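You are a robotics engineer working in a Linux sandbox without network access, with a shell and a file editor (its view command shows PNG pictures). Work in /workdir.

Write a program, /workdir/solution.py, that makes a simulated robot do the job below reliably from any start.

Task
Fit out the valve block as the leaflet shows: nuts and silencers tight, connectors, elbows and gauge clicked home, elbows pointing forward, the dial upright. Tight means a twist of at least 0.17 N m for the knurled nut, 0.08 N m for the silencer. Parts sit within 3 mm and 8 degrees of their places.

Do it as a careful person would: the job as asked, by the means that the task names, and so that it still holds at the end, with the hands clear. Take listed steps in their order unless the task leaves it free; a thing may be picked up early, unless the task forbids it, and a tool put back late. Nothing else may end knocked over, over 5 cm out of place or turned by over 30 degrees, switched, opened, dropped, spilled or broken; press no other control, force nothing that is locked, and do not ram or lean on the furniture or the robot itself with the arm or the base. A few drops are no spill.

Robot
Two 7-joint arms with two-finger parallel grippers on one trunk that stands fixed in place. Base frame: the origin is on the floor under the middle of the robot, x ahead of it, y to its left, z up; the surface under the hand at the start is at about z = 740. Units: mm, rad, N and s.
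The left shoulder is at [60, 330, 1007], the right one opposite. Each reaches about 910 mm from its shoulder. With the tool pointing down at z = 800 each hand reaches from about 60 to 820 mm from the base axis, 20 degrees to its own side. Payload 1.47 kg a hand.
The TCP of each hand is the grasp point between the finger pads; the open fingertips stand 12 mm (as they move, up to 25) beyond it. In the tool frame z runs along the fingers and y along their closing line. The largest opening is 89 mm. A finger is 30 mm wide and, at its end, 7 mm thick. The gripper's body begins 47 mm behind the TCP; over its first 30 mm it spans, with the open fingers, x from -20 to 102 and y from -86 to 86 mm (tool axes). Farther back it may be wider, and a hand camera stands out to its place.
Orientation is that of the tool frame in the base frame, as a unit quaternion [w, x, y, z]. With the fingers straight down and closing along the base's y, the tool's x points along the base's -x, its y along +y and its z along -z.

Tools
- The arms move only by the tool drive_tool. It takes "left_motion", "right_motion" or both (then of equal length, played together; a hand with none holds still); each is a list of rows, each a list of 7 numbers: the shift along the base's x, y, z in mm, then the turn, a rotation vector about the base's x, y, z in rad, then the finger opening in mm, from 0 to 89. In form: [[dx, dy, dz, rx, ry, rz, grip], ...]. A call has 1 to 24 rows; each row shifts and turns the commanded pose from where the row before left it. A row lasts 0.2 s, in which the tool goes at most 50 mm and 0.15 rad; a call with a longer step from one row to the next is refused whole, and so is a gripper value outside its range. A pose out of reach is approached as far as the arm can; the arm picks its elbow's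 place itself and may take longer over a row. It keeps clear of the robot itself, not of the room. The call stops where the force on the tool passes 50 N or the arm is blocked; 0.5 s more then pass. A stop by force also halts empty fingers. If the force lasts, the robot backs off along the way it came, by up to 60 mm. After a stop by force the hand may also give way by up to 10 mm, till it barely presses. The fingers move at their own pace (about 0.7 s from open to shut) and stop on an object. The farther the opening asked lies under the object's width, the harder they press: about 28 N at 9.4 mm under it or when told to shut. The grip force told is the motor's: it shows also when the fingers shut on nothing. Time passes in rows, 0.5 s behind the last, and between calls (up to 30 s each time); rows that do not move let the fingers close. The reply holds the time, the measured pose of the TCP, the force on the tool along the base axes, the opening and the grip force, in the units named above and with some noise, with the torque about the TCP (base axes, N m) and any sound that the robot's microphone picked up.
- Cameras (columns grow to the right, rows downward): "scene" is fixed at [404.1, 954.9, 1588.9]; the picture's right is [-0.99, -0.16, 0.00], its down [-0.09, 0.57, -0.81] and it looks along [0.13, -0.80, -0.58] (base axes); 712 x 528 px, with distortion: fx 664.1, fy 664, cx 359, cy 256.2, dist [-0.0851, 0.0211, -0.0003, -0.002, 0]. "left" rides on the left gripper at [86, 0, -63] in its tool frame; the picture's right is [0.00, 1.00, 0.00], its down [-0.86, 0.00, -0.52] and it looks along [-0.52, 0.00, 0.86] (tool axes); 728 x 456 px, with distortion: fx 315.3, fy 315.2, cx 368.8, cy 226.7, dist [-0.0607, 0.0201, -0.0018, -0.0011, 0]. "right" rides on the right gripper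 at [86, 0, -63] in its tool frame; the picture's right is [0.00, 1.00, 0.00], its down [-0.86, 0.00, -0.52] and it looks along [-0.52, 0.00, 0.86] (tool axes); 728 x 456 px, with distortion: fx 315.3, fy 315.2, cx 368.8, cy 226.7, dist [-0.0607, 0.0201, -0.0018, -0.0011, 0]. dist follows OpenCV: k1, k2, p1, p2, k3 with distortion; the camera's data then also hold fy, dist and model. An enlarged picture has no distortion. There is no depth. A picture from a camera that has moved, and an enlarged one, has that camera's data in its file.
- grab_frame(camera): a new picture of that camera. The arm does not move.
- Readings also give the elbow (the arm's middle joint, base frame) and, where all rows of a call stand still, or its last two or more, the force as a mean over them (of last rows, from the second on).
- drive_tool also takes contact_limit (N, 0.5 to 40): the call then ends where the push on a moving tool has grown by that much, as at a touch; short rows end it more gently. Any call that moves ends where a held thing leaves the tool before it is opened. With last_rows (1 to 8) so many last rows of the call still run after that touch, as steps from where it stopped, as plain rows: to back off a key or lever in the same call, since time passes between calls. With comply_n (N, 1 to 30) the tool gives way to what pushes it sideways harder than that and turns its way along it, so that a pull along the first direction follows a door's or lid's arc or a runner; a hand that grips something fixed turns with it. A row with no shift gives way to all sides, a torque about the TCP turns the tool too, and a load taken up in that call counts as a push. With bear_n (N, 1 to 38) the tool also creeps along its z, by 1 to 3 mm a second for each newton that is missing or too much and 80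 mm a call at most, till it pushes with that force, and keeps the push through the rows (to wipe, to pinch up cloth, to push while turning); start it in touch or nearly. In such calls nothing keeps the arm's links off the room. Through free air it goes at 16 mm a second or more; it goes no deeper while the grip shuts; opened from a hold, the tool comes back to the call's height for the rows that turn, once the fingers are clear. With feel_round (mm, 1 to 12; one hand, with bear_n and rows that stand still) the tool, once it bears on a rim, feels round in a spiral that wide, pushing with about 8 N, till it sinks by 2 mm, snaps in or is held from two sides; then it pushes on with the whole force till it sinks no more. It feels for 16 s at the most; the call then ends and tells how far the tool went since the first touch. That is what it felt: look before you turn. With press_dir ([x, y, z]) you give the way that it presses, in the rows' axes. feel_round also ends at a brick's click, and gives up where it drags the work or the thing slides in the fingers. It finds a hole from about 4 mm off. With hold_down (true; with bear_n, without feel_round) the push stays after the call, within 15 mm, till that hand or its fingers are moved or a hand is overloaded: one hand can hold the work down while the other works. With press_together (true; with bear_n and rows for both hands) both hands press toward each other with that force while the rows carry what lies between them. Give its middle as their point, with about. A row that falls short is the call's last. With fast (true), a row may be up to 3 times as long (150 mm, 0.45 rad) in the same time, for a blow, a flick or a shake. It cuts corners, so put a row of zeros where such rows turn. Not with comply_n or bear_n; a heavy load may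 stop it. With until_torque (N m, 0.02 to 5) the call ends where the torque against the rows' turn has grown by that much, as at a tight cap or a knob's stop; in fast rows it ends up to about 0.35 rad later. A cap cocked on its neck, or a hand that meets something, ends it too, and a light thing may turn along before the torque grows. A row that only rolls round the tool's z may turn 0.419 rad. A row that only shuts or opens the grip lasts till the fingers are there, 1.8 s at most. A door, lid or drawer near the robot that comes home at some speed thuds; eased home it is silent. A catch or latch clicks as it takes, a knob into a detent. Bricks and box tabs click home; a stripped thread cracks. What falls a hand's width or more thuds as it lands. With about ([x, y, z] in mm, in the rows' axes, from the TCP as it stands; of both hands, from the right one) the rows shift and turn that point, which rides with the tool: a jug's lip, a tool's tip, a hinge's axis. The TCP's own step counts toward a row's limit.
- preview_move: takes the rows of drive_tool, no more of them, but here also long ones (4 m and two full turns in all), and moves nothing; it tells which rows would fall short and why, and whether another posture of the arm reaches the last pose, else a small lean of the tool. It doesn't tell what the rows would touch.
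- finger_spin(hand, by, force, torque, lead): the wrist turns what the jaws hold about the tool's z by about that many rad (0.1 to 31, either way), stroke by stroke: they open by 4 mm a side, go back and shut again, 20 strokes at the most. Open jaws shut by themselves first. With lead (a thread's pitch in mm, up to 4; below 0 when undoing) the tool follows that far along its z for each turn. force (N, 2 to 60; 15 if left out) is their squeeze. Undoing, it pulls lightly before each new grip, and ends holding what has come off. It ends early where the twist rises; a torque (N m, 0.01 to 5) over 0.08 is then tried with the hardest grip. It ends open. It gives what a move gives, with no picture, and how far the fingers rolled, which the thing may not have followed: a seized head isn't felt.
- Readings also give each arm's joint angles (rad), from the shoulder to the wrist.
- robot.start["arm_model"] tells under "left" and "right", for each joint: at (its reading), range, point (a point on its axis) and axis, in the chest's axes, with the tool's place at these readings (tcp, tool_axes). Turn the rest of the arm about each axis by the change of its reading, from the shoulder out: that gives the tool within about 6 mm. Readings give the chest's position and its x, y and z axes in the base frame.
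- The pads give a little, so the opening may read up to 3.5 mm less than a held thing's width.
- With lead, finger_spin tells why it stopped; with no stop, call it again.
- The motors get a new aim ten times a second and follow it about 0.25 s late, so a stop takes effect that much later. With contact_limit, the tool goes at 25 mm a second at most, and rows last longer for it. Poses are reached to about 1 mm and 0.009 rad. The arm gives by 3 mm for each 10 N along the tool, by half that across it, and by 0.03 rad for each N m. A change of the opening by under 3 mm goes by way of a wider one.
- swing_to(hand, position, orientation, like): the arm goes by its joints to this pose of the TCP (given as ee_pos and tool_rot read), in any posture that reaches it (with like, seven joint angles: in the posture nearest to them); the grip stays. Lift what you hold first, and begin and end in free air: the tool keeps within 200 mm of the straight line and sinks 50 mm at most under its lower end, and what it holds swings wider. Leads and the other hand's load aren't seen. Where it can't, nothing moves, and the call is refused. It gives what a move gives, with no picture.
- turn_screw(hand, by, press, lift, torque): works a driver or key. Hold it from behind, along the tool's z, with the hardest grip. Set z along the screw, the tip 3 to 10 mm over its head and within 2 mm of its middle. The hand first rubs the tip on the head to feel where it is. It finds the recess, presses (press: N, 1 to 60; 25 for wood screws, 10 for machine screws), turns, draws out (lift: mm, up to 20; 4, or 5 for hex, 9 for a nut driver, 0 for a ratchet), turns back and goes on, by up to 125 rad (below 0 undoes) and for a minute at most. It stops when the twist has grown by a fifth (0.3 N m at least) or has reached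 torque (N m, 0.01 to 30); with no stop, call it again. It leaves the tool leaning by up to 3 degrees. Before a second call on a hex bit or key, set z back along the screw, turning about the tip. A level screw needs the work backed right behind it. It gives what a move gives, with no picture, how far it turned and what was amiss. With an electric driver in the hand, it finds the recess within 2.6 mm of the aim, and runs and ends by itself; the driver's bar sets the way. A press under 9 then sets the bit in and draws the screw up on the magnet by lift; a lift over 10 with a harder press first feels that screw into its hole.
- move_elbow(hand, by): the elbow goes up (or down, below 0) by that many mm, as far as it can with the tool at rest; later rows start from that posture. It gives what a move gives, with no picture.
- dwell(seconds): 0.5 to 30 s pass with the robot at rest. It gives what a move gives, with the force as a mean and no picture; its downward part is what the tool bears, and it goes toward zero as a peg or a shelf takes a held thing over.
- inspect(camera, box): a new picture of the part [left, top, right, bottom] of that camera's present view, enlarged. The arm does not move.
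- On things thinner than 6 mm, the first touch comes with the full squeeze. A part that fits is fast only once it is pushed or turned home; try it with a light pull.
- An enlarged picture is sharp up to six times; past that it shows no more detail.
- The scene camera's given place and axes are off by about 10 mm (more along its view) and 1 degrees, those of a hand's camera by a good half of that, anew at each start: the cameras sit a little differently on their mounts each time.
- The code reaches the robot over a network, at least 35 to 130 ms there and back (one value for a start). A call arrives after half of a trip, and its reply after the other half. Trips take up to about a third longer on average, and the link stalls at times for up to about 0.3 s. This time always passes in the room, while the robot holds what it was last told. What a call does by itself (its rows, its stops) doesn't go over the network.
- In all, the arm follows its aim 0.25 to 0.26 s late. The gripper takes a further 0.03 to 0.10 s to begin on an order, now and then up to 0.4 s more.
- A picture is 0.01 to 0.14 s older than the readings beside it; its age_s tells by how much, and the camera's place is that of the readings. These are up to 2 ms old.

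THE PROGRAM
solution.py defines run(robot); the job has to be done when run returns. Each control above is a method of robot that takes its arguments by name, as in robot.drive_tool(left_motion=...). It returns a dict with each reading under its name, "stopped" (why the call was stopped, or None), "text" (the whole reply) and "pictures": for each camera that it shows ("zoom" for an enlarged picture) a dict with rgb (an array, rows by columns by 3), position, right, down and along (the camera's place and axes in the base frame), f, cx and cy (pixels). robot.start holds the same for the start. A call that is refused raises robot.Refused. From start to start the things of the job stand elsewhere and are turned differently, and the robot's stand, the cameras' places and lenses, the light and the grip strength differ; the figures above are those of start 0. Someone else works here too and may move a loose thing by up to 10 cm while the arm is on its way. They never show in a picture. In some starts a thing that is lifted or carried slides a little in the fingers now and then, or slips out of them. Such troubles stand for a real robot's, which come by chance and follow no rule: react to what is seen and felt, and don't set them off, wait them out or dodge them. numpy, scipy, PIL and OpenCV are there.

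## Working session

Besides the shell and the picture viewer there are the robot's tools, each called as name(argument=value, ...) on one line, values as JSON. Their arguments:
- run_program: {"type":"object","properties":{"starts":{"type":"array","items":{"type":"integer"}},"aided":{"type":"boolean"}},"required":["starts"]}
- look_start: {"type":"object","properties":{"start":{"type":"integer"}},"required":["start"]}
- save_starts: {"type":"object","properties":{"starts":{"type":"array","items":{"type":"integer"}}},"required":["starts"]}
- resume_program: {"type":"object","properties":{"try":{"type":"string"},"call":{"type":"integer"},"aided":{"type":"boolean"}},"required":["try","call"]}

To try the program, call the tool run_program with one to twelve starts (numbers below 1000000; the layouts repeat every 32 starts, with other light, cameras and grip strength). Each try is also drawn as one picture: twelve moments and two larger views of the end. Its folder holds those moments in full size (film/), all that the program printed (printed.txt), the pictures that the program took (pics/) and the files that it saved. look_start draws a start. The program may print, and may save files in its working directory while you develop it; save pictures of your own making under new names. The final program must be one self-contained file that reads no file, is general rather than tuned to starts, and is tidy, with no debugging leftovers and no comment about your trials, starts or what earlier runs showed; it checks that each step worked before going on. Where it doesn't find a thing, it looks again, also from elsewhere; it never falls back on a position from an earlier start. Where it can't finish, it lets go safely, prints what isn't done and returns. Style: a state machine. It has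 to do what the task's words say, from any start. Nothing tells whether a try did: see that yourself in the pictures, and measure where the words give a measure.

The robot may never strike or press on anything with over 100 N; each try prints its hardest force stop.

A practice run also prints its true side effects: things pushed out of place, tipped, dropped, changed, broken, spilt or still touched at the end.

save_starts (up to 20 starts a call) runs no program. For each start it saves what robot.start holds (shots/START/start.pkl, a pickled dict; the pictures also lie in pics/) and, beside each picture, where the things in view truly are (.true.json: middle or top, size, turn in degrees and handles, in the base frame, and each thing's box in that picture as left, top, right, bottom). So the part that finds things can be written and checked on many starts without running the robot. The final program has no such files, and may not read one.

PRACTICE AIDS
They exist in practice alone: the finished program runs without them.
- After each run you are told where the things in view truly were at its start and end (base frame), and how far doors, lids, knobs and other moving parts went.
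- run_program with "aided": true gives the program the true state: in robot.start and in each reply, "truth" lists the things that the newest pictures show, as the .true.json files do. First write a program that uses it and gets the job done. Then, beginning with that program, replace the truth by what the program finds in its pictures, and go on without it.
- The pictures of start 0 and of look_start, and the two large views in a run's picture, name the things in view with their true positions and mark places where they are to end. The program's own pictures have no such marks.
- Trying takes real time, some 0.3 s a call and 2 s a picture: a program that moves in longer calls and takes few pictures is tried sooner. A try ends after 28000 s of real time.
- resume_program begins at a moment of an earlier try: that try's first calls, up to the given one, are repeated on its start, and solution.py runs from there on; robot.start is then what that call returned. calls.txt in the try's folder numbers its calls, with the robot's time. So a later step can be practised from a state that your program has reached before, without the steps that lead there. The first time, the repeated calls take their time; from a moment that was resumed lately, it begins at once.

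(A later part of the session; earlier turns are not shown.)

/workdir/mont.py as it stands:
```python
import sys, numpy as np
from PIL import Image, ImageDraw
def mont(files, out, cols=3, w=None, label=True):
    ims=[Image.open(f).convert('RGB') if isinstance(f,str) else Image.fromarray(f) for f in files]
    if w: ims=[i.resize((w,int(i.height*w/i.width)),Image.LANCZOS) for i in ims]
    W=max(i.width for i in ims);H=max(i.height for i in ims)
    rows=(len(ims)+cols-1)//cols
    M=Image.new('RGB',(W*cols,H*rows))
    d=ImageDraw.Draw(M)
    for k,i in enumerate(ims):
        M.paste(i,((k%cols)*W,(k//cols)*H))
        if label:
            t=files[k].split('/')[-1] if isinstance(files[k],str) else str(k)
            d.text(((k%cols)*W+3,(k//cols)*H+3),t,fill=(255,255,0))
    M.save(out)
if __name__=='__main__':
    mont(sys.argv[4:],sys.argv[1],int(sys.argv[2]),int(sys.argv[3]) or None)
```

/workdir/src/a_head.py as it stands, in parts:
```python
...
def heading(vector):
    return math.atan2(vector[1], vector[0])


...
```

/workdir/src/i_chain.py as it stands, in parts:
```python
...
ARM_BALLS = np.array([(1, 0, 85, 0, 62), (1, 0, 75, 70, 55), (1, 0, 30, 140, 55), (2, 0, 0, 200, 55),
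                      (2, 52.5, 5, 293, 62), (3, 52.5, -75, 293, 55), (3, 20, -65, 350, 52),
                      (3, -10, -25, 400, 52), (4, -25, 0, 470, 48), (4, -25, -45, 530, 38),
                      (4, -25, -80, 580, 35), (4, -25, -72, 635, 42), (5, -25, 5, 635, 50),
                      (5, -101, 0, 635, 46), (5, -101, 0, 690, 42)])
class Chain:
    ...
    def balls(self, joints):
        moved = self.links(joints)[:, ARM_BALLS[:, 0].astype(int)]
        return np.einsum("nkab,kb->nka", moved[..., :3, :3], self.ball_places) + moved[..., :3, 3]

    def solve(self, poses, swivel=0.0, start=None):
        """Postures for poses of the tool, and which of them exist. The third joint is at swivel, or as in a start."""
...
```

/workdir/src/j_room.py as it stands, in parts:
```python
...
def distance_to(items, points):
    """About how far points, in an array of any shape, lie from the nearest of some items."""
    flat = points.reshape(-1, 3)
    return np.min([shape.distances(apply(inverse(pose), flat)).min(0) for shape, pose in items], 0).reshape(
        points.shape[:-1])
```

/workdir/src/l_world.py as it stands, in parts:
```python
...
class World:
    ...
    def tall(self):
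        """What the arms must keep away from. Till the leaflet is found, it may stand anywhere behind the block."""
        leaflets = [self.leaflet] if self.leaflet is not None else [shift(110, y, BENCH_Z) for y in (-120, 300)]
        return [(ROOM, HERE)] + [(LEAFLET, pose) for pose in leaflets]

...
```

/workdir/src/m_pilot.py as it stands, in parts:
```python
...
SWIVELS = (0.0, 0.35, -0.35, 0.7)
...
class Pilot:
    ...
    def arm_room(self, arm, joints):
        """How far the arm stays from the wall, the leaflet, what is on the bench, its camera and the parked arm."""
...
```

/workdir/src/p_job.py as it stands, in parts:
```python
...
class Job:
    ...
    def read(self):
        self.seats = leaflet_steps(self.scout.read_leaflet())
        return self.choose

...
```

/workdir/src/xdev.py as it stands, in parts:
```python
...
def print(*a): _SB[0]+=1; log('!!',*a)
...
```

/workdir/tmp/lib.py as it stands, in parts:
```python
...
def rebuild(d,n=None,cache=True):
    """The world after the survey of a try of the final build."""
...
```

View /workdir/runs/036_start48/film.png

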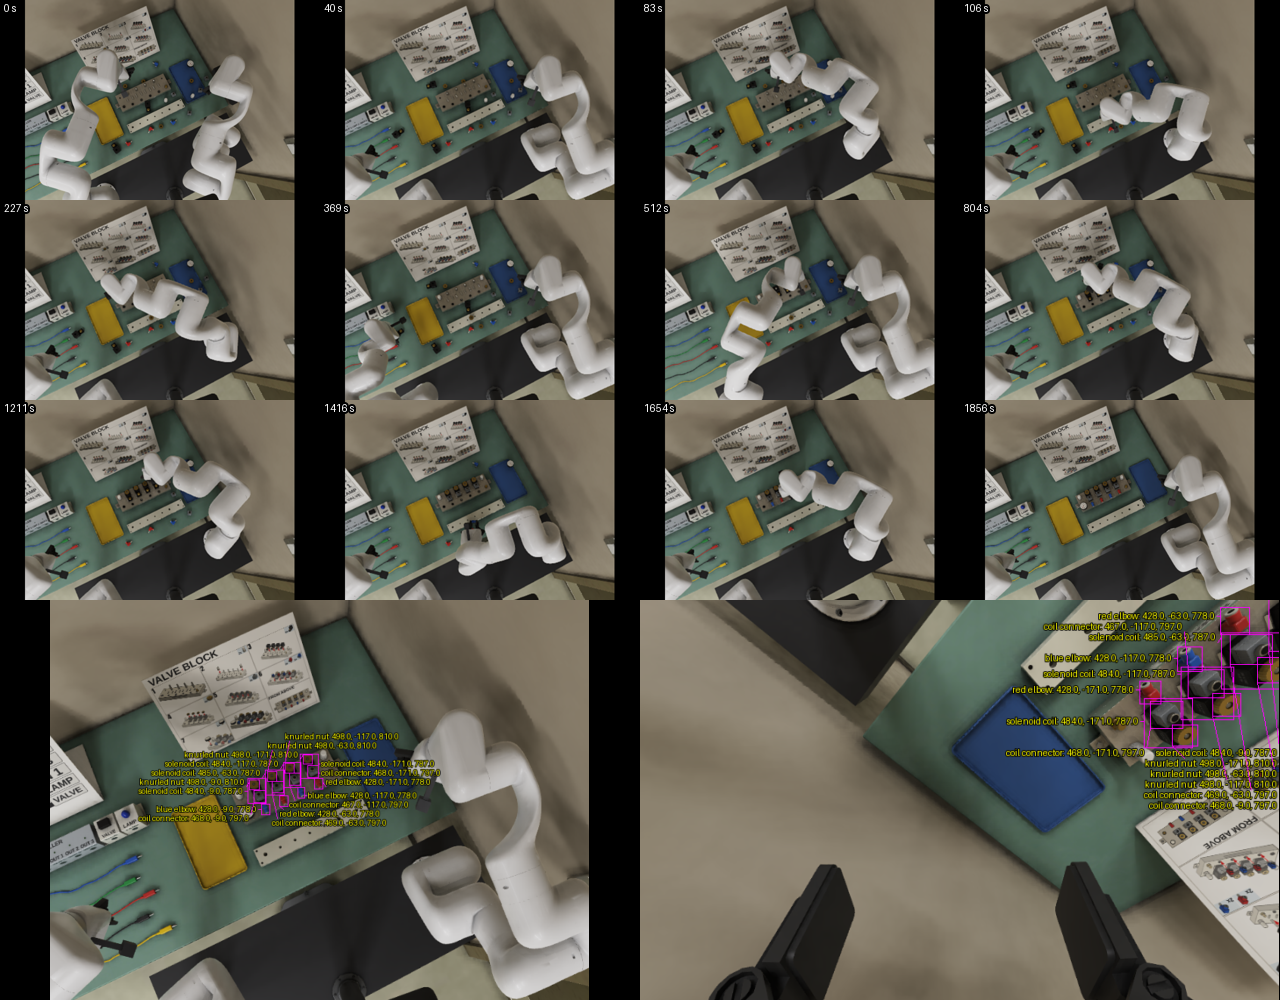

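```bash
cd /workdir && grep -n "ROOM\|^BENCH" -A3 src/c_models.py | head -30; cat > tmp/blk.py <<'E'
exec(open('/workdir/tmp/lib.py').read())
w,pi,pl,vs,view=rebuild('036_start48')
a=pi.arms[0]
print('leaflet',w.leaflet[:3,3],np.degrees(heading(w.leaflet[:3,0])),'shoulder',a.chain.shoulder,'base',a.base[:3,3],np.degrees(heading(a.base[:3,0])))
for k in (844,846,848,852,875,885,887,891,903):
    v=view(k); T=v.tool
    print(k,'tcp',T[:3,3],'z',T[:3,2],'x',T[:3,0])
    for sw in SWIVELS:
        (q,),(ok,)=a.chain.solve(T[None],sw)
        if ok:
            B=a.chain.balls(q[None])[0]; d=distance_to(w.tall(),B)-ARM_BALLS[:,4]
            print('    sw',sw,q,'room %.0f'%pi.arm_room(a,q[None])[0],'wall',d.round())
E
python3 tmp/blk.py; cat runs/036_start48/pics/875_zoom.json; cat src/k_arm.py
```

```text
4:BENCH_Z, BLOCK_FRONT = -30.0, -50.0
5-BLOCK_OVER_FLOOR = 770.0
6-RACK_X, RACK_TOP, HOLE_DEPTH = -150.0, -10.0, 14.2
7-STATIONS = (81.0, 27.0, -27.0, -81.0)
--
41:BENCH = Shape([Solid(box((-273, 500), (-403, 800), (-60, BENCH_Z)), "bench")])
42-# The controller and the plugs of its leads.
43-BYSTANDERS = Shape([Solid(box(x, (y, 750), (BENCH_Z, top)), "busy")
44-                    for x, y, top in (((68, 143), 393, -24), ((68, 132), 399, 36), ((90, 126), 414, 56))] + [
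--
48:ROOM = Shape([Solid(box((-900, 600), (-500, -417), (BENCH_Z, 900)), "busy"),
49-              Solid(box((-680, -560), (-420, -395), (340, 470)), "busy"),
50-              Solid(box((195, 400), (485, 900), (BENCH_Z, 270)), "busy")])
51-
leaflet [189.93   8.91 -30.  ] 1.1896458443499165 shoulder [-409.24 -240.84  236.9 ] base [-470.94   89.91 -769.65] 0.08766369134747047
844 tcp [-37.58 -79.53  82.97] z [-0.01 -0.   -1.  ] x [ 1.   -0.   -0.01]
    sw 0.0 [ 0.41 -0.03  0.    2.44 -0.    0.74  0.41] room 69 wall [170. 167. 125.  96. 126.  69. 106. 165. 216. 201. 185. 200. 263. 293. 297.]
    sw 0.35 [ 0.06 -0.04  0.35  2.44  0.02  0.74  0.4 ] room 73 wall [177. 174. 129.  99. 124.  73. 110. 168. 218. 202. 186. 201. 264. 293. 297.]
    sw -0.35 [ 0.76 -0.04 -0.35  2.44 -0.02  0.74  0.43] room 66 wall [154. 152. 117.  94. 127.  66. 103. 163. 213. 199. 184. 200. 262. 293. 297.]
    sw 0.7 [-0.29 -0.04  0.7   2.44  0.04  0.74  0.38] room 77 wall [174. 172. 130. 102. 123.  77. 114. 172. 221. 204. 187. 202. 265. 293. 297.]
846 tcp [  50.62 -295.78  127.61] z [-0.  0. -1.] x [0.62 0.78 0.  ]
    sw 0.0 [-0.12  0.06  0.    2.18  0.    0.9  -1.02] room 17 wall [177. 173. 128. 108. 111.  38.  43.  76.  98.  57.  21.  17.  85.  75.  79.]
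    sw 0.35 [-0.47  0.06  0.35  2.18 -0.03  0.9  -1.  ] room 15 wall [168. 164. 122. 107. 105.  32.  38.  71.  93.  54.  18.  15.  84.  75.  79.]
    sw -0.35 [ 0.22  0.06 -0.35  2.18  0.03  0.9  -1.04] room 19 wall [175. 173. 130. 108. 117.  44.  49.  82. 102.  61.  24.  19.  87.  75.  79.]
    sw 0.7 [-0.81  0.08  0.7   2.18 -0.06  0.9  -0.97] room 13 wall [151. 154. 125. 107.  97.  24.  30.  64.  88.  50.  15.  13.  82.  75.  79.]
848 tcp [  11.59 -299.89  127.1 ] z [ 0.  0. -1.] x [-0.78  0.62  0.  ]
    sw 0.0 [-0.14 -0.06  0.    2.32  0.    0.88 -2.61] room 15 wall [176. 174. 130. 101. 114.  42.  46.  77.  97.  56.  19.  15.  83.  71.  75.]
    sw 0.35 [-0.5  -0.06  0.35  2.32  0.03  0.88 -2.63] room 16 wall [167. 167. 130. 105. 120.  48.  52.  83. 102.  60.  22.  16.  84.  71.  75.]
    sw -0.35 [ 0.21 -0.06 -0.35  2.32 -0.03  0.88 -2.59] room 13 wall [175. 172. 127.  97. 108.  36.  40.  72.  93.  53.  17.  13.  81.  71.  75.]
    sw 0.7 [-0.85 -0.08  0.7   2.32  0.07  0.88 -2.66] room 19 wall [153. 153. 127. 111. 126.  56.  59.  90. 108.  65.  26.  19.  86.  71.  75.]
852 tcp [  30.9  -313.4    40.66] z [ 0.16 -0.2  -0.97] x [-0.61  0.75 -0.26]
    sw 0.0 [-0.14  0.11  0.    2.48 -0.47  0.4  -1.97] room 22 wall [176. 172. 127. 118. 108.  35.  40.  73.  95.  59.  26.  22.  87. 108. 101.]
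    sw 0.35 [-0.49  0.12  0.35  2.47 -0.55  0.42 -1.91] room 20 wall [167. 161. 125. 110.  95.  23.  29.  62.  86.  53.  21.  20.  82. 108. 101.]
    sw -0.35 [ 0.22  0.12 -0.35  2.48 -0.38  0.39 -2.03] room 26 wall [175. 174. 132. 118. 120.  47.  52.  84. 105.  66.  31.  26.  91. 108. 101.]
    sw 0.7 [-0.85  0.15  0.7   2.46 -0.66  0.45 -1.84] room 7 wall [152. 159. 125.  99.  79.   7.  14.  48.  74.  44.  16.  17.  77. 108. 101.]
875 tcp [-154.23 -143.2    50.27] z [ 0.23 -0.13 -0.97] x [-0.84  0.48 -0.26]
    sw 0.0 [ 0.45 -0.5   0.    3.03 -0.46  0.52 -1.77] room 12 wall [169. 152.  96.  57.  54.  12.  50. 110. 160. 156. 149. 162. 203. 262. 258.]
    sw 0.35 [ 0.2  -0.53  0.35  3.04 -0.12  0.47 -2.  ] room 31 wall [175. 166. 114.  79.  92.  31.  76. 124. 167. 173. 155. 163. 217. 262. 258.]
    sw -0.35 [ 0.74 -0.52 -0.35  3.   -0.73  0.6  -1.59] room -28 wall [155. 131.  74.  32.  24. -28.  13.  75. 132. 142. 147. 164. 195. 261. 258.]
    sw 0.7 [-0.03 -0.6   0.7   3.04  0.29  0.49 -2.27] room 78 wall [177. 175. 131. 102. 133.  78. 112. 165. 201. 191. 168. 172. 229. 261. 258.]
885 tcp [-155.51 -144.75   94.51] z [ 0. -0. -1.] x [-0.99  0.15 -0.  ]
    sw 0.0 [ 0.36 -0.56  0.    2.87 -0.01  0.83 -2.62] room 11 wall [172. 156. 101.  61.  57.  11.  47. 104. 154. 138. 122. 137. 201. 228. 232.]
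    sw 0.35 [ 0.04 -0.59  0.35  2.86  0.25  0.86 -2.82] room 42 wall [177. 172. 126.  94. 109.  42.  74. 128. 169. 165. 140. 148. 215. 228. 232.]
    sw -0.35 [ 0.69 -0.59 -0.35  2.86 -0.26  0.86 -2.43] room -38 wall [158. 132.  73.  28.   5. -38.   1.  61. 118. 114. 108. 130. 187. 228. 232.]
887 tcp [-148.48 -138.52   94.63] z [ 0. -0. -1.] x [ 0.15  0.99 -0.  ]
    sw 0.0 [ 0.37 -0.52  0.    2.84 -0.01  0.82 -1.04] room 15 wall [171. 156. 101.  63.  60.  15.  51. 109. 159. 143. 127. 143. 206. 234. 238.]
    sw 0.35 [ 0.05 -0.55  0.35  2.83  0.24  0.84 -1.23] room 42 wall [177. 172. 125.  94. 109.  42.  74. 129. 172. 168. 144. 153. 220. 234. 238.]
    sw -0.35 [ 0.7  -0.55 -0.35  2.83 -0.25  0.85 -0.86] room -32 wall [157. 133.  75.  32.  14. -32.   8.  68. 125. 121. 114. 136. 194. 234. 238.]
    sw 0.7 [-0.29 -0.65  0.7   2.81  0.51  0.92 -1.44] room 107 wall [174. 183. 152. 133. 170. 107. 133. 182. 214. 200. 167. 167. 236. 234. 238.]
891 tcp [-149.12 -146.1    41.57] z [ 0.    0.01 -1.  ] x [-0.5   0.86  0.01]
    sw 0.0 [ 0.34 -0.37  0.    2.92  0.02  0.59 -1.77] room 32 wall [172. 161. 110.  75.  78.  32.  64. 120. 165. 143. 123. 134. 199. 223. 228.]
    sw 0.35 [ 0.04 -0.38  0.35  2.91  0.25  0.6  -1.93] room 59 wall [177. 173. 127.  96. 112.  59.  97. 150. 190. 162. 136. 143. 211. 223. 227.]
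    sw -0.35 [ 0.64 -0.38 -0.35  2.91 -0.21  0.6  -1.61] room -2 wall [160. 144.  92.  54.  47.  -2.  32.  89. 139. 126. 112. 127. 187. 223. 228.]
    sw 0.7 [-0.26 -0.45  0.7   2.9   0.49  0.65 -2.11] room 88 wall [174. 179. 144. 121. 152.  88. 116. 165. 198. 186. 154. 155. 224. 223. 227.]
903 tcp [-28.37 130.06  63.81] z [-0. -0. -1.] x [ 0.5   0.87 -0.  ]
    sw 0.0 [ 0.77  0.37  0.    1.96 -0.    0.81 -0.27] room 149 wall [153. 171. 156. 149. 204. 176. 230. 299. 344. 372. 365. 319. 353. 307. 286.]
    sw 0.35 [ 0.45  0.39  0.35  1.96 -0.18  0.82 -0.15] room 149 wall [169. 178. 149. 154. 202. 153. 209. 278. 346. 363. 350. 308. 350. 307. 286.]
    sw -0.35 [ 1.1   0.39 -0.35  1.96  0.18  0.82 -0.4 ] room 131 wall [131. 157. 160. 167. 227. 200. 253. 298. 359. 382. 379. 330. 345. 307. 285.]
    sw 0.7 [ 0.13  0.47  0.7   1.95 -0.4   0.87 -0.  ] room 126 wall [176. 178. 155. 133. 173. 126. 184. 254. 326. 353. 332. 295. 343. 307. 286.]
{"position": [229.0, -182.5, 858.7], "right": [0.5006, 0.8657, -0.0027], "down": [0.5985, -0.3438, 0.7237], "along": [0.6255, -0.3639, -0.6901], "f": 497.2, "cx": 381.5, "cy": 159.8, "age_s": 0.031}# ---------------------------------------------------------------------------------- the arms

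MIDDLE_OF_REACH = (570, -140)       # the search for the block begins round this point of the base frame


class Setback(Exception):
    """A step did not work out, and the state machine has to take stock."""


class Arm:
    """One arm: what it last reported, what it was last told, and its plain moves."""

    def __init__(self, robot, hand):
        self.robot, self.hand = robot, hand
        self.side = 1 if hand == "left" else -1
        self.lens, self.tint = robot.start["pictures"][hand], None
        self.heard, self.grip = "", WIDEST
        self.note(robot.start)
        self.camera = inverse(self.reading) @ camera_pose(self.lens)
        self.set_stand(inverse(shift(*MIDDLE_OF_REACH, BLOCK_OVER_FLOOR)), HERE)

    def set_stand(self, base, mount, drift=(0, 0, 0)):
        """Sets the robot's base frame, and how the camera's given pose and the tool's readings are off."""
        self.base, self.mount, self.origin = base, mount, base @ shift(*drift)
        self.aim, start = self.pose, self.robot.start
        chest = frame(np.array(start["chest axes"]).T, start["chest position"])
        self.chain = Chain(start["arm_model"][self.hand], base @ chest, self.side)

    @property
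    def pose(self):
        return self.origin @ self.reading

    def note(self, reply):
        """Takes in a reply. Gives why the call was stopped, or None."""
        w, x, y, z = reply[self.hand + "_tool_rot"]
        self.reading = frame(Rotation.from_quat([x, y, z, w]).as_matrix(), reply[self.hand + "_ee_pos"])
        self.joints = np.array(reply[self.hand + "_joint angles"])
        self.opening = reply[self.hand + "_width"]
        text = reply.get("text", "")
        self.heard += " ".join(re.findall(r"heard: .*", text))
        return reply.get("stopped") or ("held short of its aim" if "out of reach" in text else None)

    def rows(self, steps, **options):
        """Plays rows of a shift and a turn, with the grip as last set. Gives why they were stopped, or None."""
        for done in range(0, len(steps), 24):
            batch = np.array(steps[done:done + 24])
            motion = np.c_[(batch.reshape(-1, 3) @ self.base[:3, :3]).reshape(-1, 6), np.full(len(batch), self.grip)]
            stopped = self.note(self.robot.drive_tool(**{self.hand + "_motion": motion.tolist()}, **options))
            for step in batch:
                self.aim = nudge(self.aim, step, self.aim[:3, 3])
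            if stopped or "bear_n" in options:
                self.aim = self.pose
            if stopped:
                return stopped
        return None

    def rest(self, count, **options):
        return self.rows(np.zeros((count, 6)), **options)

    def bearing(self, force):
        """The options with which rows bear straight down."""
        return {"bear_n": force, "press_dir": (-Z @ self.base[:3, :3]).tolist()}

        self.grip = min(opening, WIDEST)
        return self.rest(1)

    def drive(self, poses, stride, **options):
        """Goes straight to a pose, or from pose to pose, in rows no longer than stride."""
        steps, stops = [], [self.aim, *np.reshape(poses, (-1, 4, 4))]
        for start, end in zip(stops, stops[1:]):
            way = np.concatenate([end[:3, 3] - start[:3, 3], turn_of(end @ inverse(start))])
            count = int(max(norm(way[:3]) / stride, norm(way[3:]) / 0.145)) + 1
            steps += [way / count] * count
        return self.rows(steps, **options)

    def spin(self, angle, torque):
        """Screws on what stands between the fingers. Gives the robot's report."""
        reply = self.robot.finger_spin(hand=self.hand, by=angle, force=15, torque=torque, lead=1.0)
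        self.note(reply)
        self.aim, self.grip = self.pose, self.opening
        return reply["text"]

    def swing(self, pose, joints, splits=2):
        """Goes to a pose by the joints; by halves, and at last in rows, where the robot refuses."""
        told = inverse(self.origin) @ pose
        x, y, z, w = Rotation.from_matrix(told[:3, :3]).as_quat().tolist()
        try:
            stopped = self.note(self.robot.swing_to(hand=self.hand, position=told[:3, 3].tolist(),
                                                    orientation=[w, x, y, z], like=joints.tolist()))
        except self.robot.Refused:
            if splits and np.abs(joints - self.joints).max() > 0.3:
                middle = (self.joints + joints) / 2
                self.swing(self.chain.tool_poses(middle[None])[0], middle, splits - 1)
                self.swing(pose, joints, splits - 1)
                return
            stopped = self.drive(pose, 5, contact_limit=10)
        self.aim = self.pose if stopped else pose
        if stopped:
            raise Setback(f"the {self.hand} arm was {stopped}")

    def roll_to(self, angle):
        """Rolls the hand about its own axis, till the last joint stands at an angle."""
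        sense = self.chain.roll_sense
        self.swing(self.aim @ turn((angle - sense * self.joints[6]) * Z), np.r_[self.joints[:6], sense * angle])

    def picture(self, target, span):
        """An enlarged picture, about span mm high, round a point."""
        size = np.array(self.lens["rgb"].shape[1::-1])
        seen = apply(inverse(self.pose @ self.camera @ self.mount), target)
        half = size * np.clip(span * self.lens["f"] / seen[2] / size[1], 1 / 6, 1) / 2
        middle = np.clip(seen[:2] / seen[2] * self.lens["f"] + (self.lens["cx"], self.lens["cy"]), half, size - half)
        reply = self.robot.inspect(camera=self.hand, box=[*(middle - half).tolist(), *(middle + half).tolist()])
        return View(reply["pictures"]["zoom"], self)

    def first_picture(self):
        """The start picture, rid of its distortion."""
        f, cx, cy = (self.lens[key] for key in ("f", "cx", "cy"))
        matrix = np.array([[f, 0, cx], [0, f, cy], [0, 0, 1]], float)
        rgb = cv2.undistort(self.lens["rgb"], matrix, np.array(self.lens.get("dist", np.zeros(5)), float))
        return View({**self.lens, "rgb": rgb}, self)
```

```bash
cd /workdir; sed -n '/^class Planner/,$p' src/n_plan.py; cat tmp/pall.sh; cat tmp/only.py
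```

```text
class Planner:
    """Chooses the arm, the grip and the place for the next move of a part."""

    def __init__(self, world, pilot):
        self.world, self.pilot = world, pilot
        self.misgrips = []          # poses of the tool at which a part could not be taken

    def reaches(self, arm, tools, hover):
        """At which poses the arm can work, and stand some way above."""
        joints, found = self.pilot.postures(arm, tools)
        if found.any():
            upper, fine = self.pilot.postures(arm, raised(tools[found], hover))
            found[found] = fine & (np.abs(upper - joints[found]).max(1) < 0.6)
        return joints, found

    def picks(self, part, allowed, relief):
        """The ways to take a part with some of its grips, as rows of arm, grip, row of GAPS, cost and joints."""
        grips = grips_of(part.kind)
        tools = part.pose @ grips.tools
        costs = grips.costs + lean_costs(tools)
        for misgrip in self.misgrips:
            parallel = np.abs((tools * misgrip)[:, :3, 1:3].sum(1)).min(1) > 0.9
            costs += 0.5 * (parallel & (norm((tools - misgrip)[:, :3, 3]) < 8))
        chosen = np.flatnonzero(allowed & np.isfinite(costs))
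        own = Relief([part.item], part.heart, 70, 1.0, -999)
        gaps = finger_gaps(tools[chosen], grips.widths[chosen], relief, own)
        chosen, gaps = chosen[gaps >= 0], gaps[gaps >= 0]
        costs = costs[chosen] + np.array(GAPS)[gaps, 2]
        leans = np.round(lean_of(tools[chosen]) / math.radians(15))
        rows = []
        for (index, arm), lean in itertools.product(enumerate(self.pilot.arms), np.unique(leans)):
            order, enough = np.argsort(costs), len(rows) + 130
            for batch in np.array_split(order[leans[order] == lean], (leans == lean).sum() // 200 + 1):
                joints, found = self.reaches(arm, tools[chosen[batch]], 42)
                effort = 0.02 * norm(joints - arm.joints) + posture_costs(joints)
                rows += np.column_stack([np.full(len(batch), index), chosen[batch], gaps[batch],
                                         costs[batch] + effort, joints])[found].tolist()
                if len(rows) > enough:
                    break
        return np.reshape(rows, (-1, 11))

    def moves(self, part, picks, goals, goal_costs, entry, purpose, relief, askew_limit=0.1, roll=0.0, floors=-999):
        """Pairings of a pick with a goal that the hand has room and reach for: the cheapest, then ever others.

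        roll: how far the wrist is to turn on at the goal. floors: the ground's height at the goals.
        """
        grips, goals = grips_of(part.kind), np.reshape(goals, (-1, 4, 4))
        arms, chosen, gaps = picks[:, :3].astype(int).T
        tools = np.float32(goals) @ np.float32(grips.tools[chosen, None])
        shorts = np.maximum(floors + 1.3 - lowest_corner(tools, grips.widths[chosen, None]), 0)
        tools[..., 2, 3] += shorts
        costs = picks[:, 3:4] + goal_costs + lean_costs(tools, askew_limit)
        costs += np.where(shorts <= (NUT_DROP if part.kind.shape is NUT else 0.5), 0.15 * shorts, np.inf)
        order = np.argsort(costs, None)[:min(np.isfinite(costs).sum(), 6000)]
        used = np.zeros(len(goals), bool)
        for batch in np.array_split(order, len(order) // 300 + 1):
            pick, goal = np.unravel_index(batch[~used[batch % max(len(goals), 1)]], costs.shape)
            rows = finger_gaps(tools[pick, goal], grips.widths[chosen[pick]], relief)
            totals = np.where(rows < 0, np.inf, costs[pick, goal] + 0.5 * np.array(GAPS)[rows, 2])
            for index, arm in enumerate(self.pilot.arms):
                mine = np.flatnonzero((arms[pick] == index) & (rows >= 0))
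                joints, found = self.reaches(arm, np.float64(tools[pick[mine], goal[mine]]), entry + 18)
                found &= joints[:, 6] * arm.chain.roll_sense + roll < arm.chain.limits[6, 1] - 0.1 * roll
                effort = 0.06 * norm(joints - picks[pick[mine], 4:]) + posture_costs(joints)
                totals[mine] += np.where(found, effort, np.inf)
            for best in np.argsort(totals)[:np.isfinite(totals).sum()]:
                if not used[goal[best]]:
                    grip, pose = chosen[pick[best]], raised(goals[goal[best]], shorts[pick[best], goal[best]])
                    yield Move(part, self.pilot.arms[arms[pick[best]]], grip, grips.tools[grip], grips.widths[grip],
                               (GAPS[gaps[pick[best]]][0], GAPS[rows[best]][0]), pose, purpose, entry)
                    used |= (norm((goals - pose)[:, :3, 3]) < 35) & (goals[:, :3, 2] @ pose[:3, 2] > 0.7)

    def to_seat(self, part, seat, relief):
        """A move straight to the seat, with the fingers along the part's axis. A slight lean lengthens the reach."""
        kind = part.kind
        picks = self.picks(part, grips_of(kind).axial, relief)
        on_rack = part.pose[2, 2] > 0.99 and part.pose[2, 3] > RACK_TOP - 2
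        for lean in (0, 0.025, 0.05) if on_rack else (0,):
            goals = [nudge(goal, np.r_[0, 0, 0, 0, -lean, 0], goal[:3, 3] + seat.entry / 2 * Z)
                     for goal in spun(seat.place, np.arange(0, 6.28, kind.period or math.pi / 12))]
            for move in self.moves(part, picks, goals, 0.0, seat.entry, "fit", relief,
                                   roll=FIRST_TURN * (seat.joint == "screw")):
                return move
        far = all(norm((arm.chain.shoulder - seat.place[:3, 3])[:2]) > UPRIGHT_REACH for arm in self.pilot.arms)
        return self.to_far_thread(part, seat, relief) if far and on_rack and seat.joint == "screw" else None

    def to_far_thread(self, part, seat, relief):
        """A move to a thread that an upright hand cannot reach. In mid-stroke, the wrist leans toward the shoulder."""
        grips = grips_of(part.kind)
        for pick in sorted(self.picks(part, grips.slanted, relief), key=lambda pick: pick[3]):
            arm, tool = self.pilot.arms[int(pick[0])], seat.place @ grips.tools[int(pick[1])]
            yaw = heading(arm.chain.shoulder - tool[:3, 3]) - heading(-tool[:3, 2]) + STROKE / 2
            for move in self.moves(part, pick[None], spun(seat.place, [yaw]), 0.0, seat.entry, "fit", relief,
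                                   roll=STROKE):
                return move
        return None

    @staticmethod
    def free_spots(part, spots, relief):
        """Those of some spots that have room for a part, the roomiest first, with their costs."""
        free = []
        for rank, spot in enumerate(spots):
            rings = [rod(share * part.kind.shape.radius, 0, 0)[:24] + spot for share in (0, 0.5, 1, 1.6, 2.2)]
            blocked = relief.at(np.array(rings), 7.5).max(1) > spot[2] + 1.5
            if not blocked[:3].any() and norm((part.heart - spot)[:2]) > 15:
                free.append((0.02 * rank + 0.3 * (spot[2] < RACK_TOP) + 0.2 * blocked.sum(), spot))
        return sorted(free)[:4]

    def into_holes(self, part, picks, relief):
        """Moves that stand a part with its stem in a hole of the rack. It may be let go a little short."""
        holes = [(RACK_X, y, RACK_TOP) for radius in part.kind.holes for y, bore in RACK_HOLES if bore == radius]
        rows = [(goal, cost + 0.06 * short)
                for cost, spot in self.free_spots(part, holes, relief) for short in (0, 2, 4)
                for goal in spun(raised(shift(*spot), part.kind.proud + short), np.arange(12) * math.pi / 6)]
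        return self.moves(part, picks, [row[0] for row in rows], np.array([row[1] for row in rows]),
                          part.kind.stem - part.kind.proud, "hole", relief)

    def onto_spots(self, part, picks, relief, rests, askew_limit=0.1):
        """Moves to a free spot, where the part is to stand or lie in one of some ways."""
        kind = part.kind
        rests = [shift(*(depth_below(kind, rest[None, :3, :3]) * Z - apply(rest, kind.heart))) @ rest for rest in rests]
        rows = [(pose @ rest, cost, spot[2]) for cost, spot in self.free_spots(part, STAGING_SPOTS, relief)
                for pose in spun(shift(*spot), np.arange(12) * math.pi / 6) for rest in rests]
        goals, costs, floors = (np.array([row[k] for row in rows]) for k in range(3))
        return self.moves(part, picks, goals, costs, 3.0, "ground", relief, askew_limit, floors=floors)

    def aside(self, part, picks, relief):
        """Moves to a free spot that do not tilt the part."""
        return self.onto_spots(part, picks, relief, [frame(part.pose[:3, :3])], 0.45)

    def settled(self, move, pose):
        """Where the part of a move comes to rest, if it is let go at a pose."""
        kind = move.part.kind
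        foot = pose[2, 3] - kind.proud if move.purpose == "hole" else apply(pose, kind.tips)[:, 2].min()
        return raised(pose, self.world.ground.at(apply(pose, kind.heart)[None])[0] - foot)

    def towards_seat(self, part, seat, relief, stops):
        """The first move of a way to the seat with so many stops at most: aside, lying down, then upright."""
        move = self.to_seat(part, seat, relief)
        if move or not stops:
            return move
        picks = self.picks(part, True, relief)
        upright = (self.into_holes(part, picks, relief) if part.kind.holes else
                   self.onto_spots(part, picks, relief, [UPRIGHT]))
        lying = self.onto_spots(part, picks, relief, part.kind.sides)
        for left, moves in enumerate((upright, lying, self.aside(part, picks, relief))[:stops]):
            for move in itertools.islice(moves, 4):
                if self.towards_seat(Part(part.kind, self.settled(move, move.goal)), seat, relief, left):
                    return move
        return None

    def make_room(self, part):
        """A move that takes away a loose neighbour which keeps the fingers from a part."""
        near = [other for other in self.world.loose() if other is not part
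                and norm(other.heart - part.heart) < 15 + part.kind.shape.radius + other.kind.shape.radius]
        if near and len(self.picks(part, True, self.world.relief(without=[part, *near]))):
            for other in sorted(near, key=lambda other: norm(other.heart - part.heart)):
                relief = self.world.relief(without=[other])
                for move in self.aside(other, self.picks(other, True, relief), relief):
                    return move
        return None

    def sliding_ways(self, part, relief):
        """Straight ways for a part to slide, as rows of shifts: those that end where it can be taken, and others."""
        points, ways = apply(part.pose, part.kind.points), []
        for angle, length in itertools.product(np.arange(24) * math.pi / 12, (20, 35, 55, 80)):
            track = np.linspace(0, length, length // 3)[:, None, None] * (math.cos(angle), math.sin(angle), 0)
            rubs = (relief.at(points + track) > points[:, 2] + 1.5).mean(1)
            crowd = np.mean([relief.at(points + track[-1], margin) > points[:, 2].min() + 3
                             for margin in (7.5, 15, 22)])
            end = part.heart + track[-1]
            far = max(min(norm(end - arm.chain.shoulder)[0] for arm in self.pilot.arms) - 720, 0)
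            if rubs.max() < rubs[0] + 0.015 and end[0, 0] > -230 and relief.at(end)[0] > points[:, 2].min() - 12:
                room = min(distance_to(self.world.tall(), end)[0], 70)
                ways.append((crowd + 0.002 * length + 0.008 * far - 0.015 * room, track))
        tracks = [track for _, track in sorted(ways, key=lambda way: way[0])[:24]]
        freed = [len(self.picks(Part(part.kind, shift(*track[-1, 0]) @ part.pose), True, relief)) > 5
                 for track in tracks]
        return [[track for track, free in zip(tracks, freed) if free == wanted] for wanted in (True, False)]

    @staticmethod
    def behind(part, way):
        """Poses of the tool with the shut fingertips low behind a part that is to go some way."""
        own, foot = Relief([part.item], part.heart, 90, 1.0, -999), apply(part.pose, part.kind.tips)[:, 2].min() + 2.5
        tools = np.array([shift(*part.heart) @ turn(heading(way) * Z) @ spin @ turn(lean * Y) @ shift(z=-fingertip(0))
                          for lean in (0, 0.25, -0.25, 0.5, -0.5) for spin in ALL_ROUND[::6]])
        tools[:, 2, 3] -= spread_out(tools, pad_points(0))[..., 2].min(1)
        tools = np.vstack([raised(tools, height) for height in np.linspace(foot, min(part.heart[2], foot + 9), 3)])
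        for _ in range(60):
            tools[~own.clears(spread_out(tools, pad_points(0)), 3.0, 0), :3, 3] -= unit(way)
        return tools

    @staticmethod
    def on_top(part, _):
        """Poses of the tool with the shut fingertips on a part."""
        points = apply(part.pose, part.kind.points)
        top = points[(points[:, 2] - 0.5 * norm((points - part.heart)[:, :2])).argmax(), 2]
        stances = [(0, 0), (0, 10), (0, -10)]
        stances += [(lean, 12 * np.sign(lean)) for lean in (0.12, -0.12, 0.25, -0.25, 0.5, -0.5)]
        tools = np.array([shift(*part.heart) @ spin @ turn(lean * Y) @ shift(ahead, side, -fingertip(0))
                          for lean, ahead in stances for side in (0, 4, -4) for spin in ALL_ROUND])
        tools[:, 2, 3] += top - spread_out(tools, pad_points(0))[..., 2].min(1)
        return tools

    def slides(self, part, relief):
        """Moves that push a part with the shut fingertips, or drag it under them."""
        for tracks in self.sliding_ways(part, relief):
            for (purpose, stances), track in itertools.product((("push", self.behind), ("drag", self.on_top)), tracks):
                tools = stances(part, track[-1, 0])
                for step in track:
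                    tools = tools[relief.clears(spread_out(tools, pad_points(0)) + step, 3.0, 1.5)
                                  & relief.clears(spread_out(tools, body_points(0)) + step, 7.5, 8)]
                for arm in self.pilot.arms if len(tools) else ():
                    (starts, fine), (ends, also) = (self.reaches(arm, shift(*step[0]) @ tools, 42)
                                                    for step in track[[0, -1]])
                    fine &= also & (np.abs(ends - starts).max(1) < 0.6)
                    if fine.any():
                        yield Move(part, arm, 0, inverse(part.pose) @ tools[fine][0], 0, (0, 0),
                                   shift(*track[-1, 0]) @ part.pose, purpose, 0)
                        break

    def slide(self, part, relief, failures):
        """The best move that slides a part, and after each failure another."""
        moves = list(itertools.islice(self.slides(part, relief), 2 * failures + 1))
        return moves[2 * failures % len(moves)] if moves else None

    def put_down(self, move):
        """Another goal for the part that was taken with a move: any free spot."""
        part, relief = move.part, self.world.relief()
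        picks = np.array([[self.pilot.arms.index(move.arm), move.grip, 0, 0, *move.arm.joints]])
        rests = part.kind.sides if part.kind.holes else [UPRIGHT]
        return next(itertools.chain(self.onto_spots(part, picks, relief, rests), self.aside(part, picks, relief)), None)

    def soon_hemmed_in(self, parts, seats):
        """One of some parts, behind the block, that the fingers will hardly get at once the seats are filled."""
        fitted = [(seat.kind.shape, seat.pose) for seat in seats]
        return next((part for part in parts if part.heart[0] > 0 and distance_to(fitted, part.heart[None])[0] < 70
                     and len(self.picks(part, True, self.world.relief(without=[part]).plus(fitted))) < 6), None)

    def plan(self, part, seat, failures):
        """The next move that brings a part nearer to a seat, or else into the open. None if there is none.

        After failures to take the part, it is given more room.
        """
        relief = self.world.relief(without=[part])
        if part.kind is not seat.kind:
            move = next(self.aside(part, self.picks(part, True, relief), relief), None)
            return move or self.slide(part, relief, failures)
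        if seat.has_entered(part.pose):
            return self.to_seat(part, seat, relief)
        move = None if failures % 3 == 2 else self.towards_seat(part, seat, relief, 3)
        return move or self.make_room(part) or self.slide(part, relief, failures)
(python3 tmp/plan.py 0 2 3 4 5 > tmp/o1 2>&1 & python3 tmp/plan.py 6 7 8 9 10 11 > tmp/o2 2>&1; wait); cat tmp/o1 tmp/o2
_read=Job.read
def _only(s):
    r=_read(s)
    for q in s.seats[:ONLY[0]]:
        s.world.parts=[p for p in s.world.parts if not (p.kind is q.kind and norm((p.pose-q.pose)[:3,3])<12)]
        if not s.world.lacks(q.kind): s.world.parts.remove(min(s.world.loose(q.kind),key=lambda p:p.merit))
        q.part=Part(q.kind,q.pose.copy(),seat=q); s.world.parts.append(q.part)
    s.seats=s.seats[:ONLY[1]]
    return r
Job.read=_only
```

```bash
cd /workdir && cp -r src tmp/src_v3 && grep -n "RACK_HOLES =\|STAGING_SPOTS =" -A3 src/*.py && grep -n "holes=" src/c_zkinds.py; sed -n 50,85p src/i_chain.py; cat tmp/ed.py; cat tmp/plan.py; nproc
```

```text
src/c_models.py:11:RACK_HOLES = ((135, 5.3), (90, 3.7), (45, 3.7), (0, 3.7), (-45, 3.7), (-90, 5.3), (-145, 4.7))
src/c_models.py-12-RACK_SCREWS = [(RACK_X + x, y) for x in (-18, 18) for y in (-168, 153)]
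src/c_models.py-13-
src/c_models.py-14-
--
src/n_plan.py:10:STAGING_SPOTS = ([(RACK_X, y, RACK_TOP) for y in (22, -22, 67, -67, 112, -117)]
src/n_plan.py-11-                 + [(-88, y, BENCH_Z) for y in (0, 60, -60, 120, -120)])
src/n_plan.py-12-
src/n_plan.py-13-
15:    def __init__(self, name, shape, count, colours, rests, sides, period, holds, holes=()):
    def solve(self, poses, swivel=0.0, start=None):
        """Postures for poses of the tool, and which of them exist. The third joint is at swivel, or as in a start."""
        limits = self.limits if start is None else self.range
        free = [0, 1, 3, 4, 5]
        outward = poses[:, :3, 3] - 200 * poses[:, :3, 2] - self.shoulder
        joints = np.tile([0.0, 0.0, swivel, 2.0, 0.0, 1.0, 0.0], (len(poses), 1))
        joints[:, 0] = np.arctan2(outward[:, 1], outward[:, 0]) * self.axes[0, 2] - swivel
        if start is not None:
            joints[:, :6] = start[:6]
        for _ in range(18):
            links = self.links(joints)
            tools = links[:, 6] @ self.tool
            errors = np.hstack([(poses[:, :3, 3] - tools[:, :3, 3]) / 300, poses[:, :3, 2] - tools[:, :3, 2]])
            links = links[:, free]
            axes = np.einsum("njab,jb->nja", links[..., :3, :3], self.axes[free])
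            points = np.einsum("njab,jb->nja", links[..., :3, :3], self.points[free]) + links[..., :3, 3]
            slopes = np.concatenate([np.cross(axes, tools[:, None, :3, 3] - points) / 300,
                                     np.cross(axes, tools[:, None, :3, 2])], 2)
            steps = np.linalg.solve(slopes @ slopes.transpose(0, 2, 1) + 2e-3 * np.eye(5), slopes @ errors[..., None])
            joints[:, free] += steps[..., 0] / np.maximum(1, np.abs(steps).max(1) / 0.5)
            joints = np.clip(joints, *limits.T)
        roll = np.einsum("nab,na->nb", tools[:, :3, :2], poses[:, :3, 0])
        joints[:, 6] = np.arctan2(roll[:, 1], roll[:, 0]) * self.roll_sense
        return joints, (norm(errors) < 0.004) & (np.abs(joints[:, 6]) < limits[6, 1])


def sub(f,*pairs):
    f='/workdir/'+f; s=open(f).read()
    for a,b in pairs:
        assert a in s,(f,a)
        s=s.replace(a,b)
    open(f,'w').write(s)
def cut(f,a,b,new):
    f='/workdir/'+f; s=open(f).read(); i=s.index(a); j=len(s) if b is None else s.index(b,i)
    open(f,'w').write(s[:i]+new+s[j:])

def rep(f,a,b): sub('src/'+f+'.py',(a,b))
exec(open('tmp/lib.py').read())
def setup(n):
    F,M,rec=pickle.load(open(f'/workdir/data/{n}.pkl','rb')); w=load_world(n); p=Pilot(NoRobot(n),w)
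    for a in p.arms: a.set_stand(inverse(F),M[a.hand])
    return w,p,Planner(w,p)
if __name__=='__main__':
  for n in map(int,sys.argv[1:]):
    w,p,pl=setup(n); t=time.time(); line=''; cnt=0
    for seat in leaflet_steps(['blue','red','blue','red']):
        part=max(w.loose(seat.kind),key=lambda q:q.heart[1]); line+=' '+seat.kind.name[0]+':'
        for k in range(6):
            m=pl.plan(part,seat,0); cnt+=1
            if not m: line+='NONE%s'%part.heart.round(); break
            T=m.part.pose@m.tool; U=m.goal@m.tool
            l1,l2=np.degrees(np.arccos(-np.clip([T[2,2],U[2,2]],-1,1)))
            line+=m.arm.hand[0].upper()+m.purpose[0]+('(w%g)'%m.width if 'elb' in part.kind.name and m.width not in(14,26.6) else '')+('%d/%d'%(l1+.5,l2+.5) if max(l1,l2)>1 else '')+('' if m.gaps[0]==6 else '[%g]'%m.gaps[0])
            a=m.arm; a.opening=m.width+12; o=p.other(a); o.joints=p.parked[o][0]
            if not p.above(a,T,np.arange(20,200,12)): line+='!A'
            else:
                up=p.above(a,T,np.arange(20,200,12)); a.reading=inverse(a.origin)@p.parking_pose(a); a.joints=p.parked[a][0]
                if not p.route(a,*up,None): line+='!R'
            if m.purpose!='drag':
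                a.opening=m.width; load=apply(inverse(m.tool),m.part.kind.points); w.parts.remove(m.part); a.aim=raised(T,w.headroom(T,m.width,load))
                if not p.low_way(a,raised(U,m.entry+15),load): line+='!C'
                w.parts.append(m.part)
                up=p.above(a,U,np.arange(20,200,12))
                if not up: line+='!B'
                else:
                    a.reading=inverse(a.origin)@up[0]; a.joints=up[1]
                    if not p.route(a,p.parking_pose(a),p.parked[a][0],None): line+='!P'
            line+='' if m.part is part else '<other>'
            line+=str((m.goal-part.pose)[:2,3].round()) if m.purpose=='drag' else ''
            m.part.pose=raised(m.goal,(RACK_TOP+part.kind.proud-m.goal[2,3])*(m.purpose=="hole"))
            if m.purpose=='drag':
                up=m.part.pose[2,:3]; ax=np.eye(3)[np.abs(up).argmax()]*np.sign(up[np.abs(up).argmax()]); h=m.part.heart; R=align(m.part.pose[:3,:3]@ax,Z)@frame(m.part.pose[:3,:3]); m.part.pose=shift(h[0],h[1],BENCH_Z+depth_below(part.kind,R[None,:3,:3])[0])@R@shift(*-part.kind.heart)
            if m.purpose=='fit': break
        part.pose=seat.pose; part.seat=seat; seat.part=part
    print(n,cnt,'%.0fs'%(time.time()-t),line)
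2
```

save_starts(starts=[47,53,63,74,52,45])

```text
shots/47: start.pkl, pics/000_scene.true.json, pics/000_right.true.json, pics/000_left.true.json
shots/53: start.pkl, pics/000_scene.true.json, pics/000_right.true.json, pics/000_left.true.json
shots/63: start.pkl, pics/000_scene.true.json, pics/000_right.true.json, pics/000_left.true.json
shots/74: start.pkl, pics/000_scene.true.json, pics/000_right.true.json, pics/000_left.true.json
shots/52: start.pkl, pics/000_scene.true.json, pics/000_right.true.json, pics/000_left.true.json
shots/45: start.pkl, pics/000_scene.true.json, pics/000_right.true.json, pics/000_left.true.json
```

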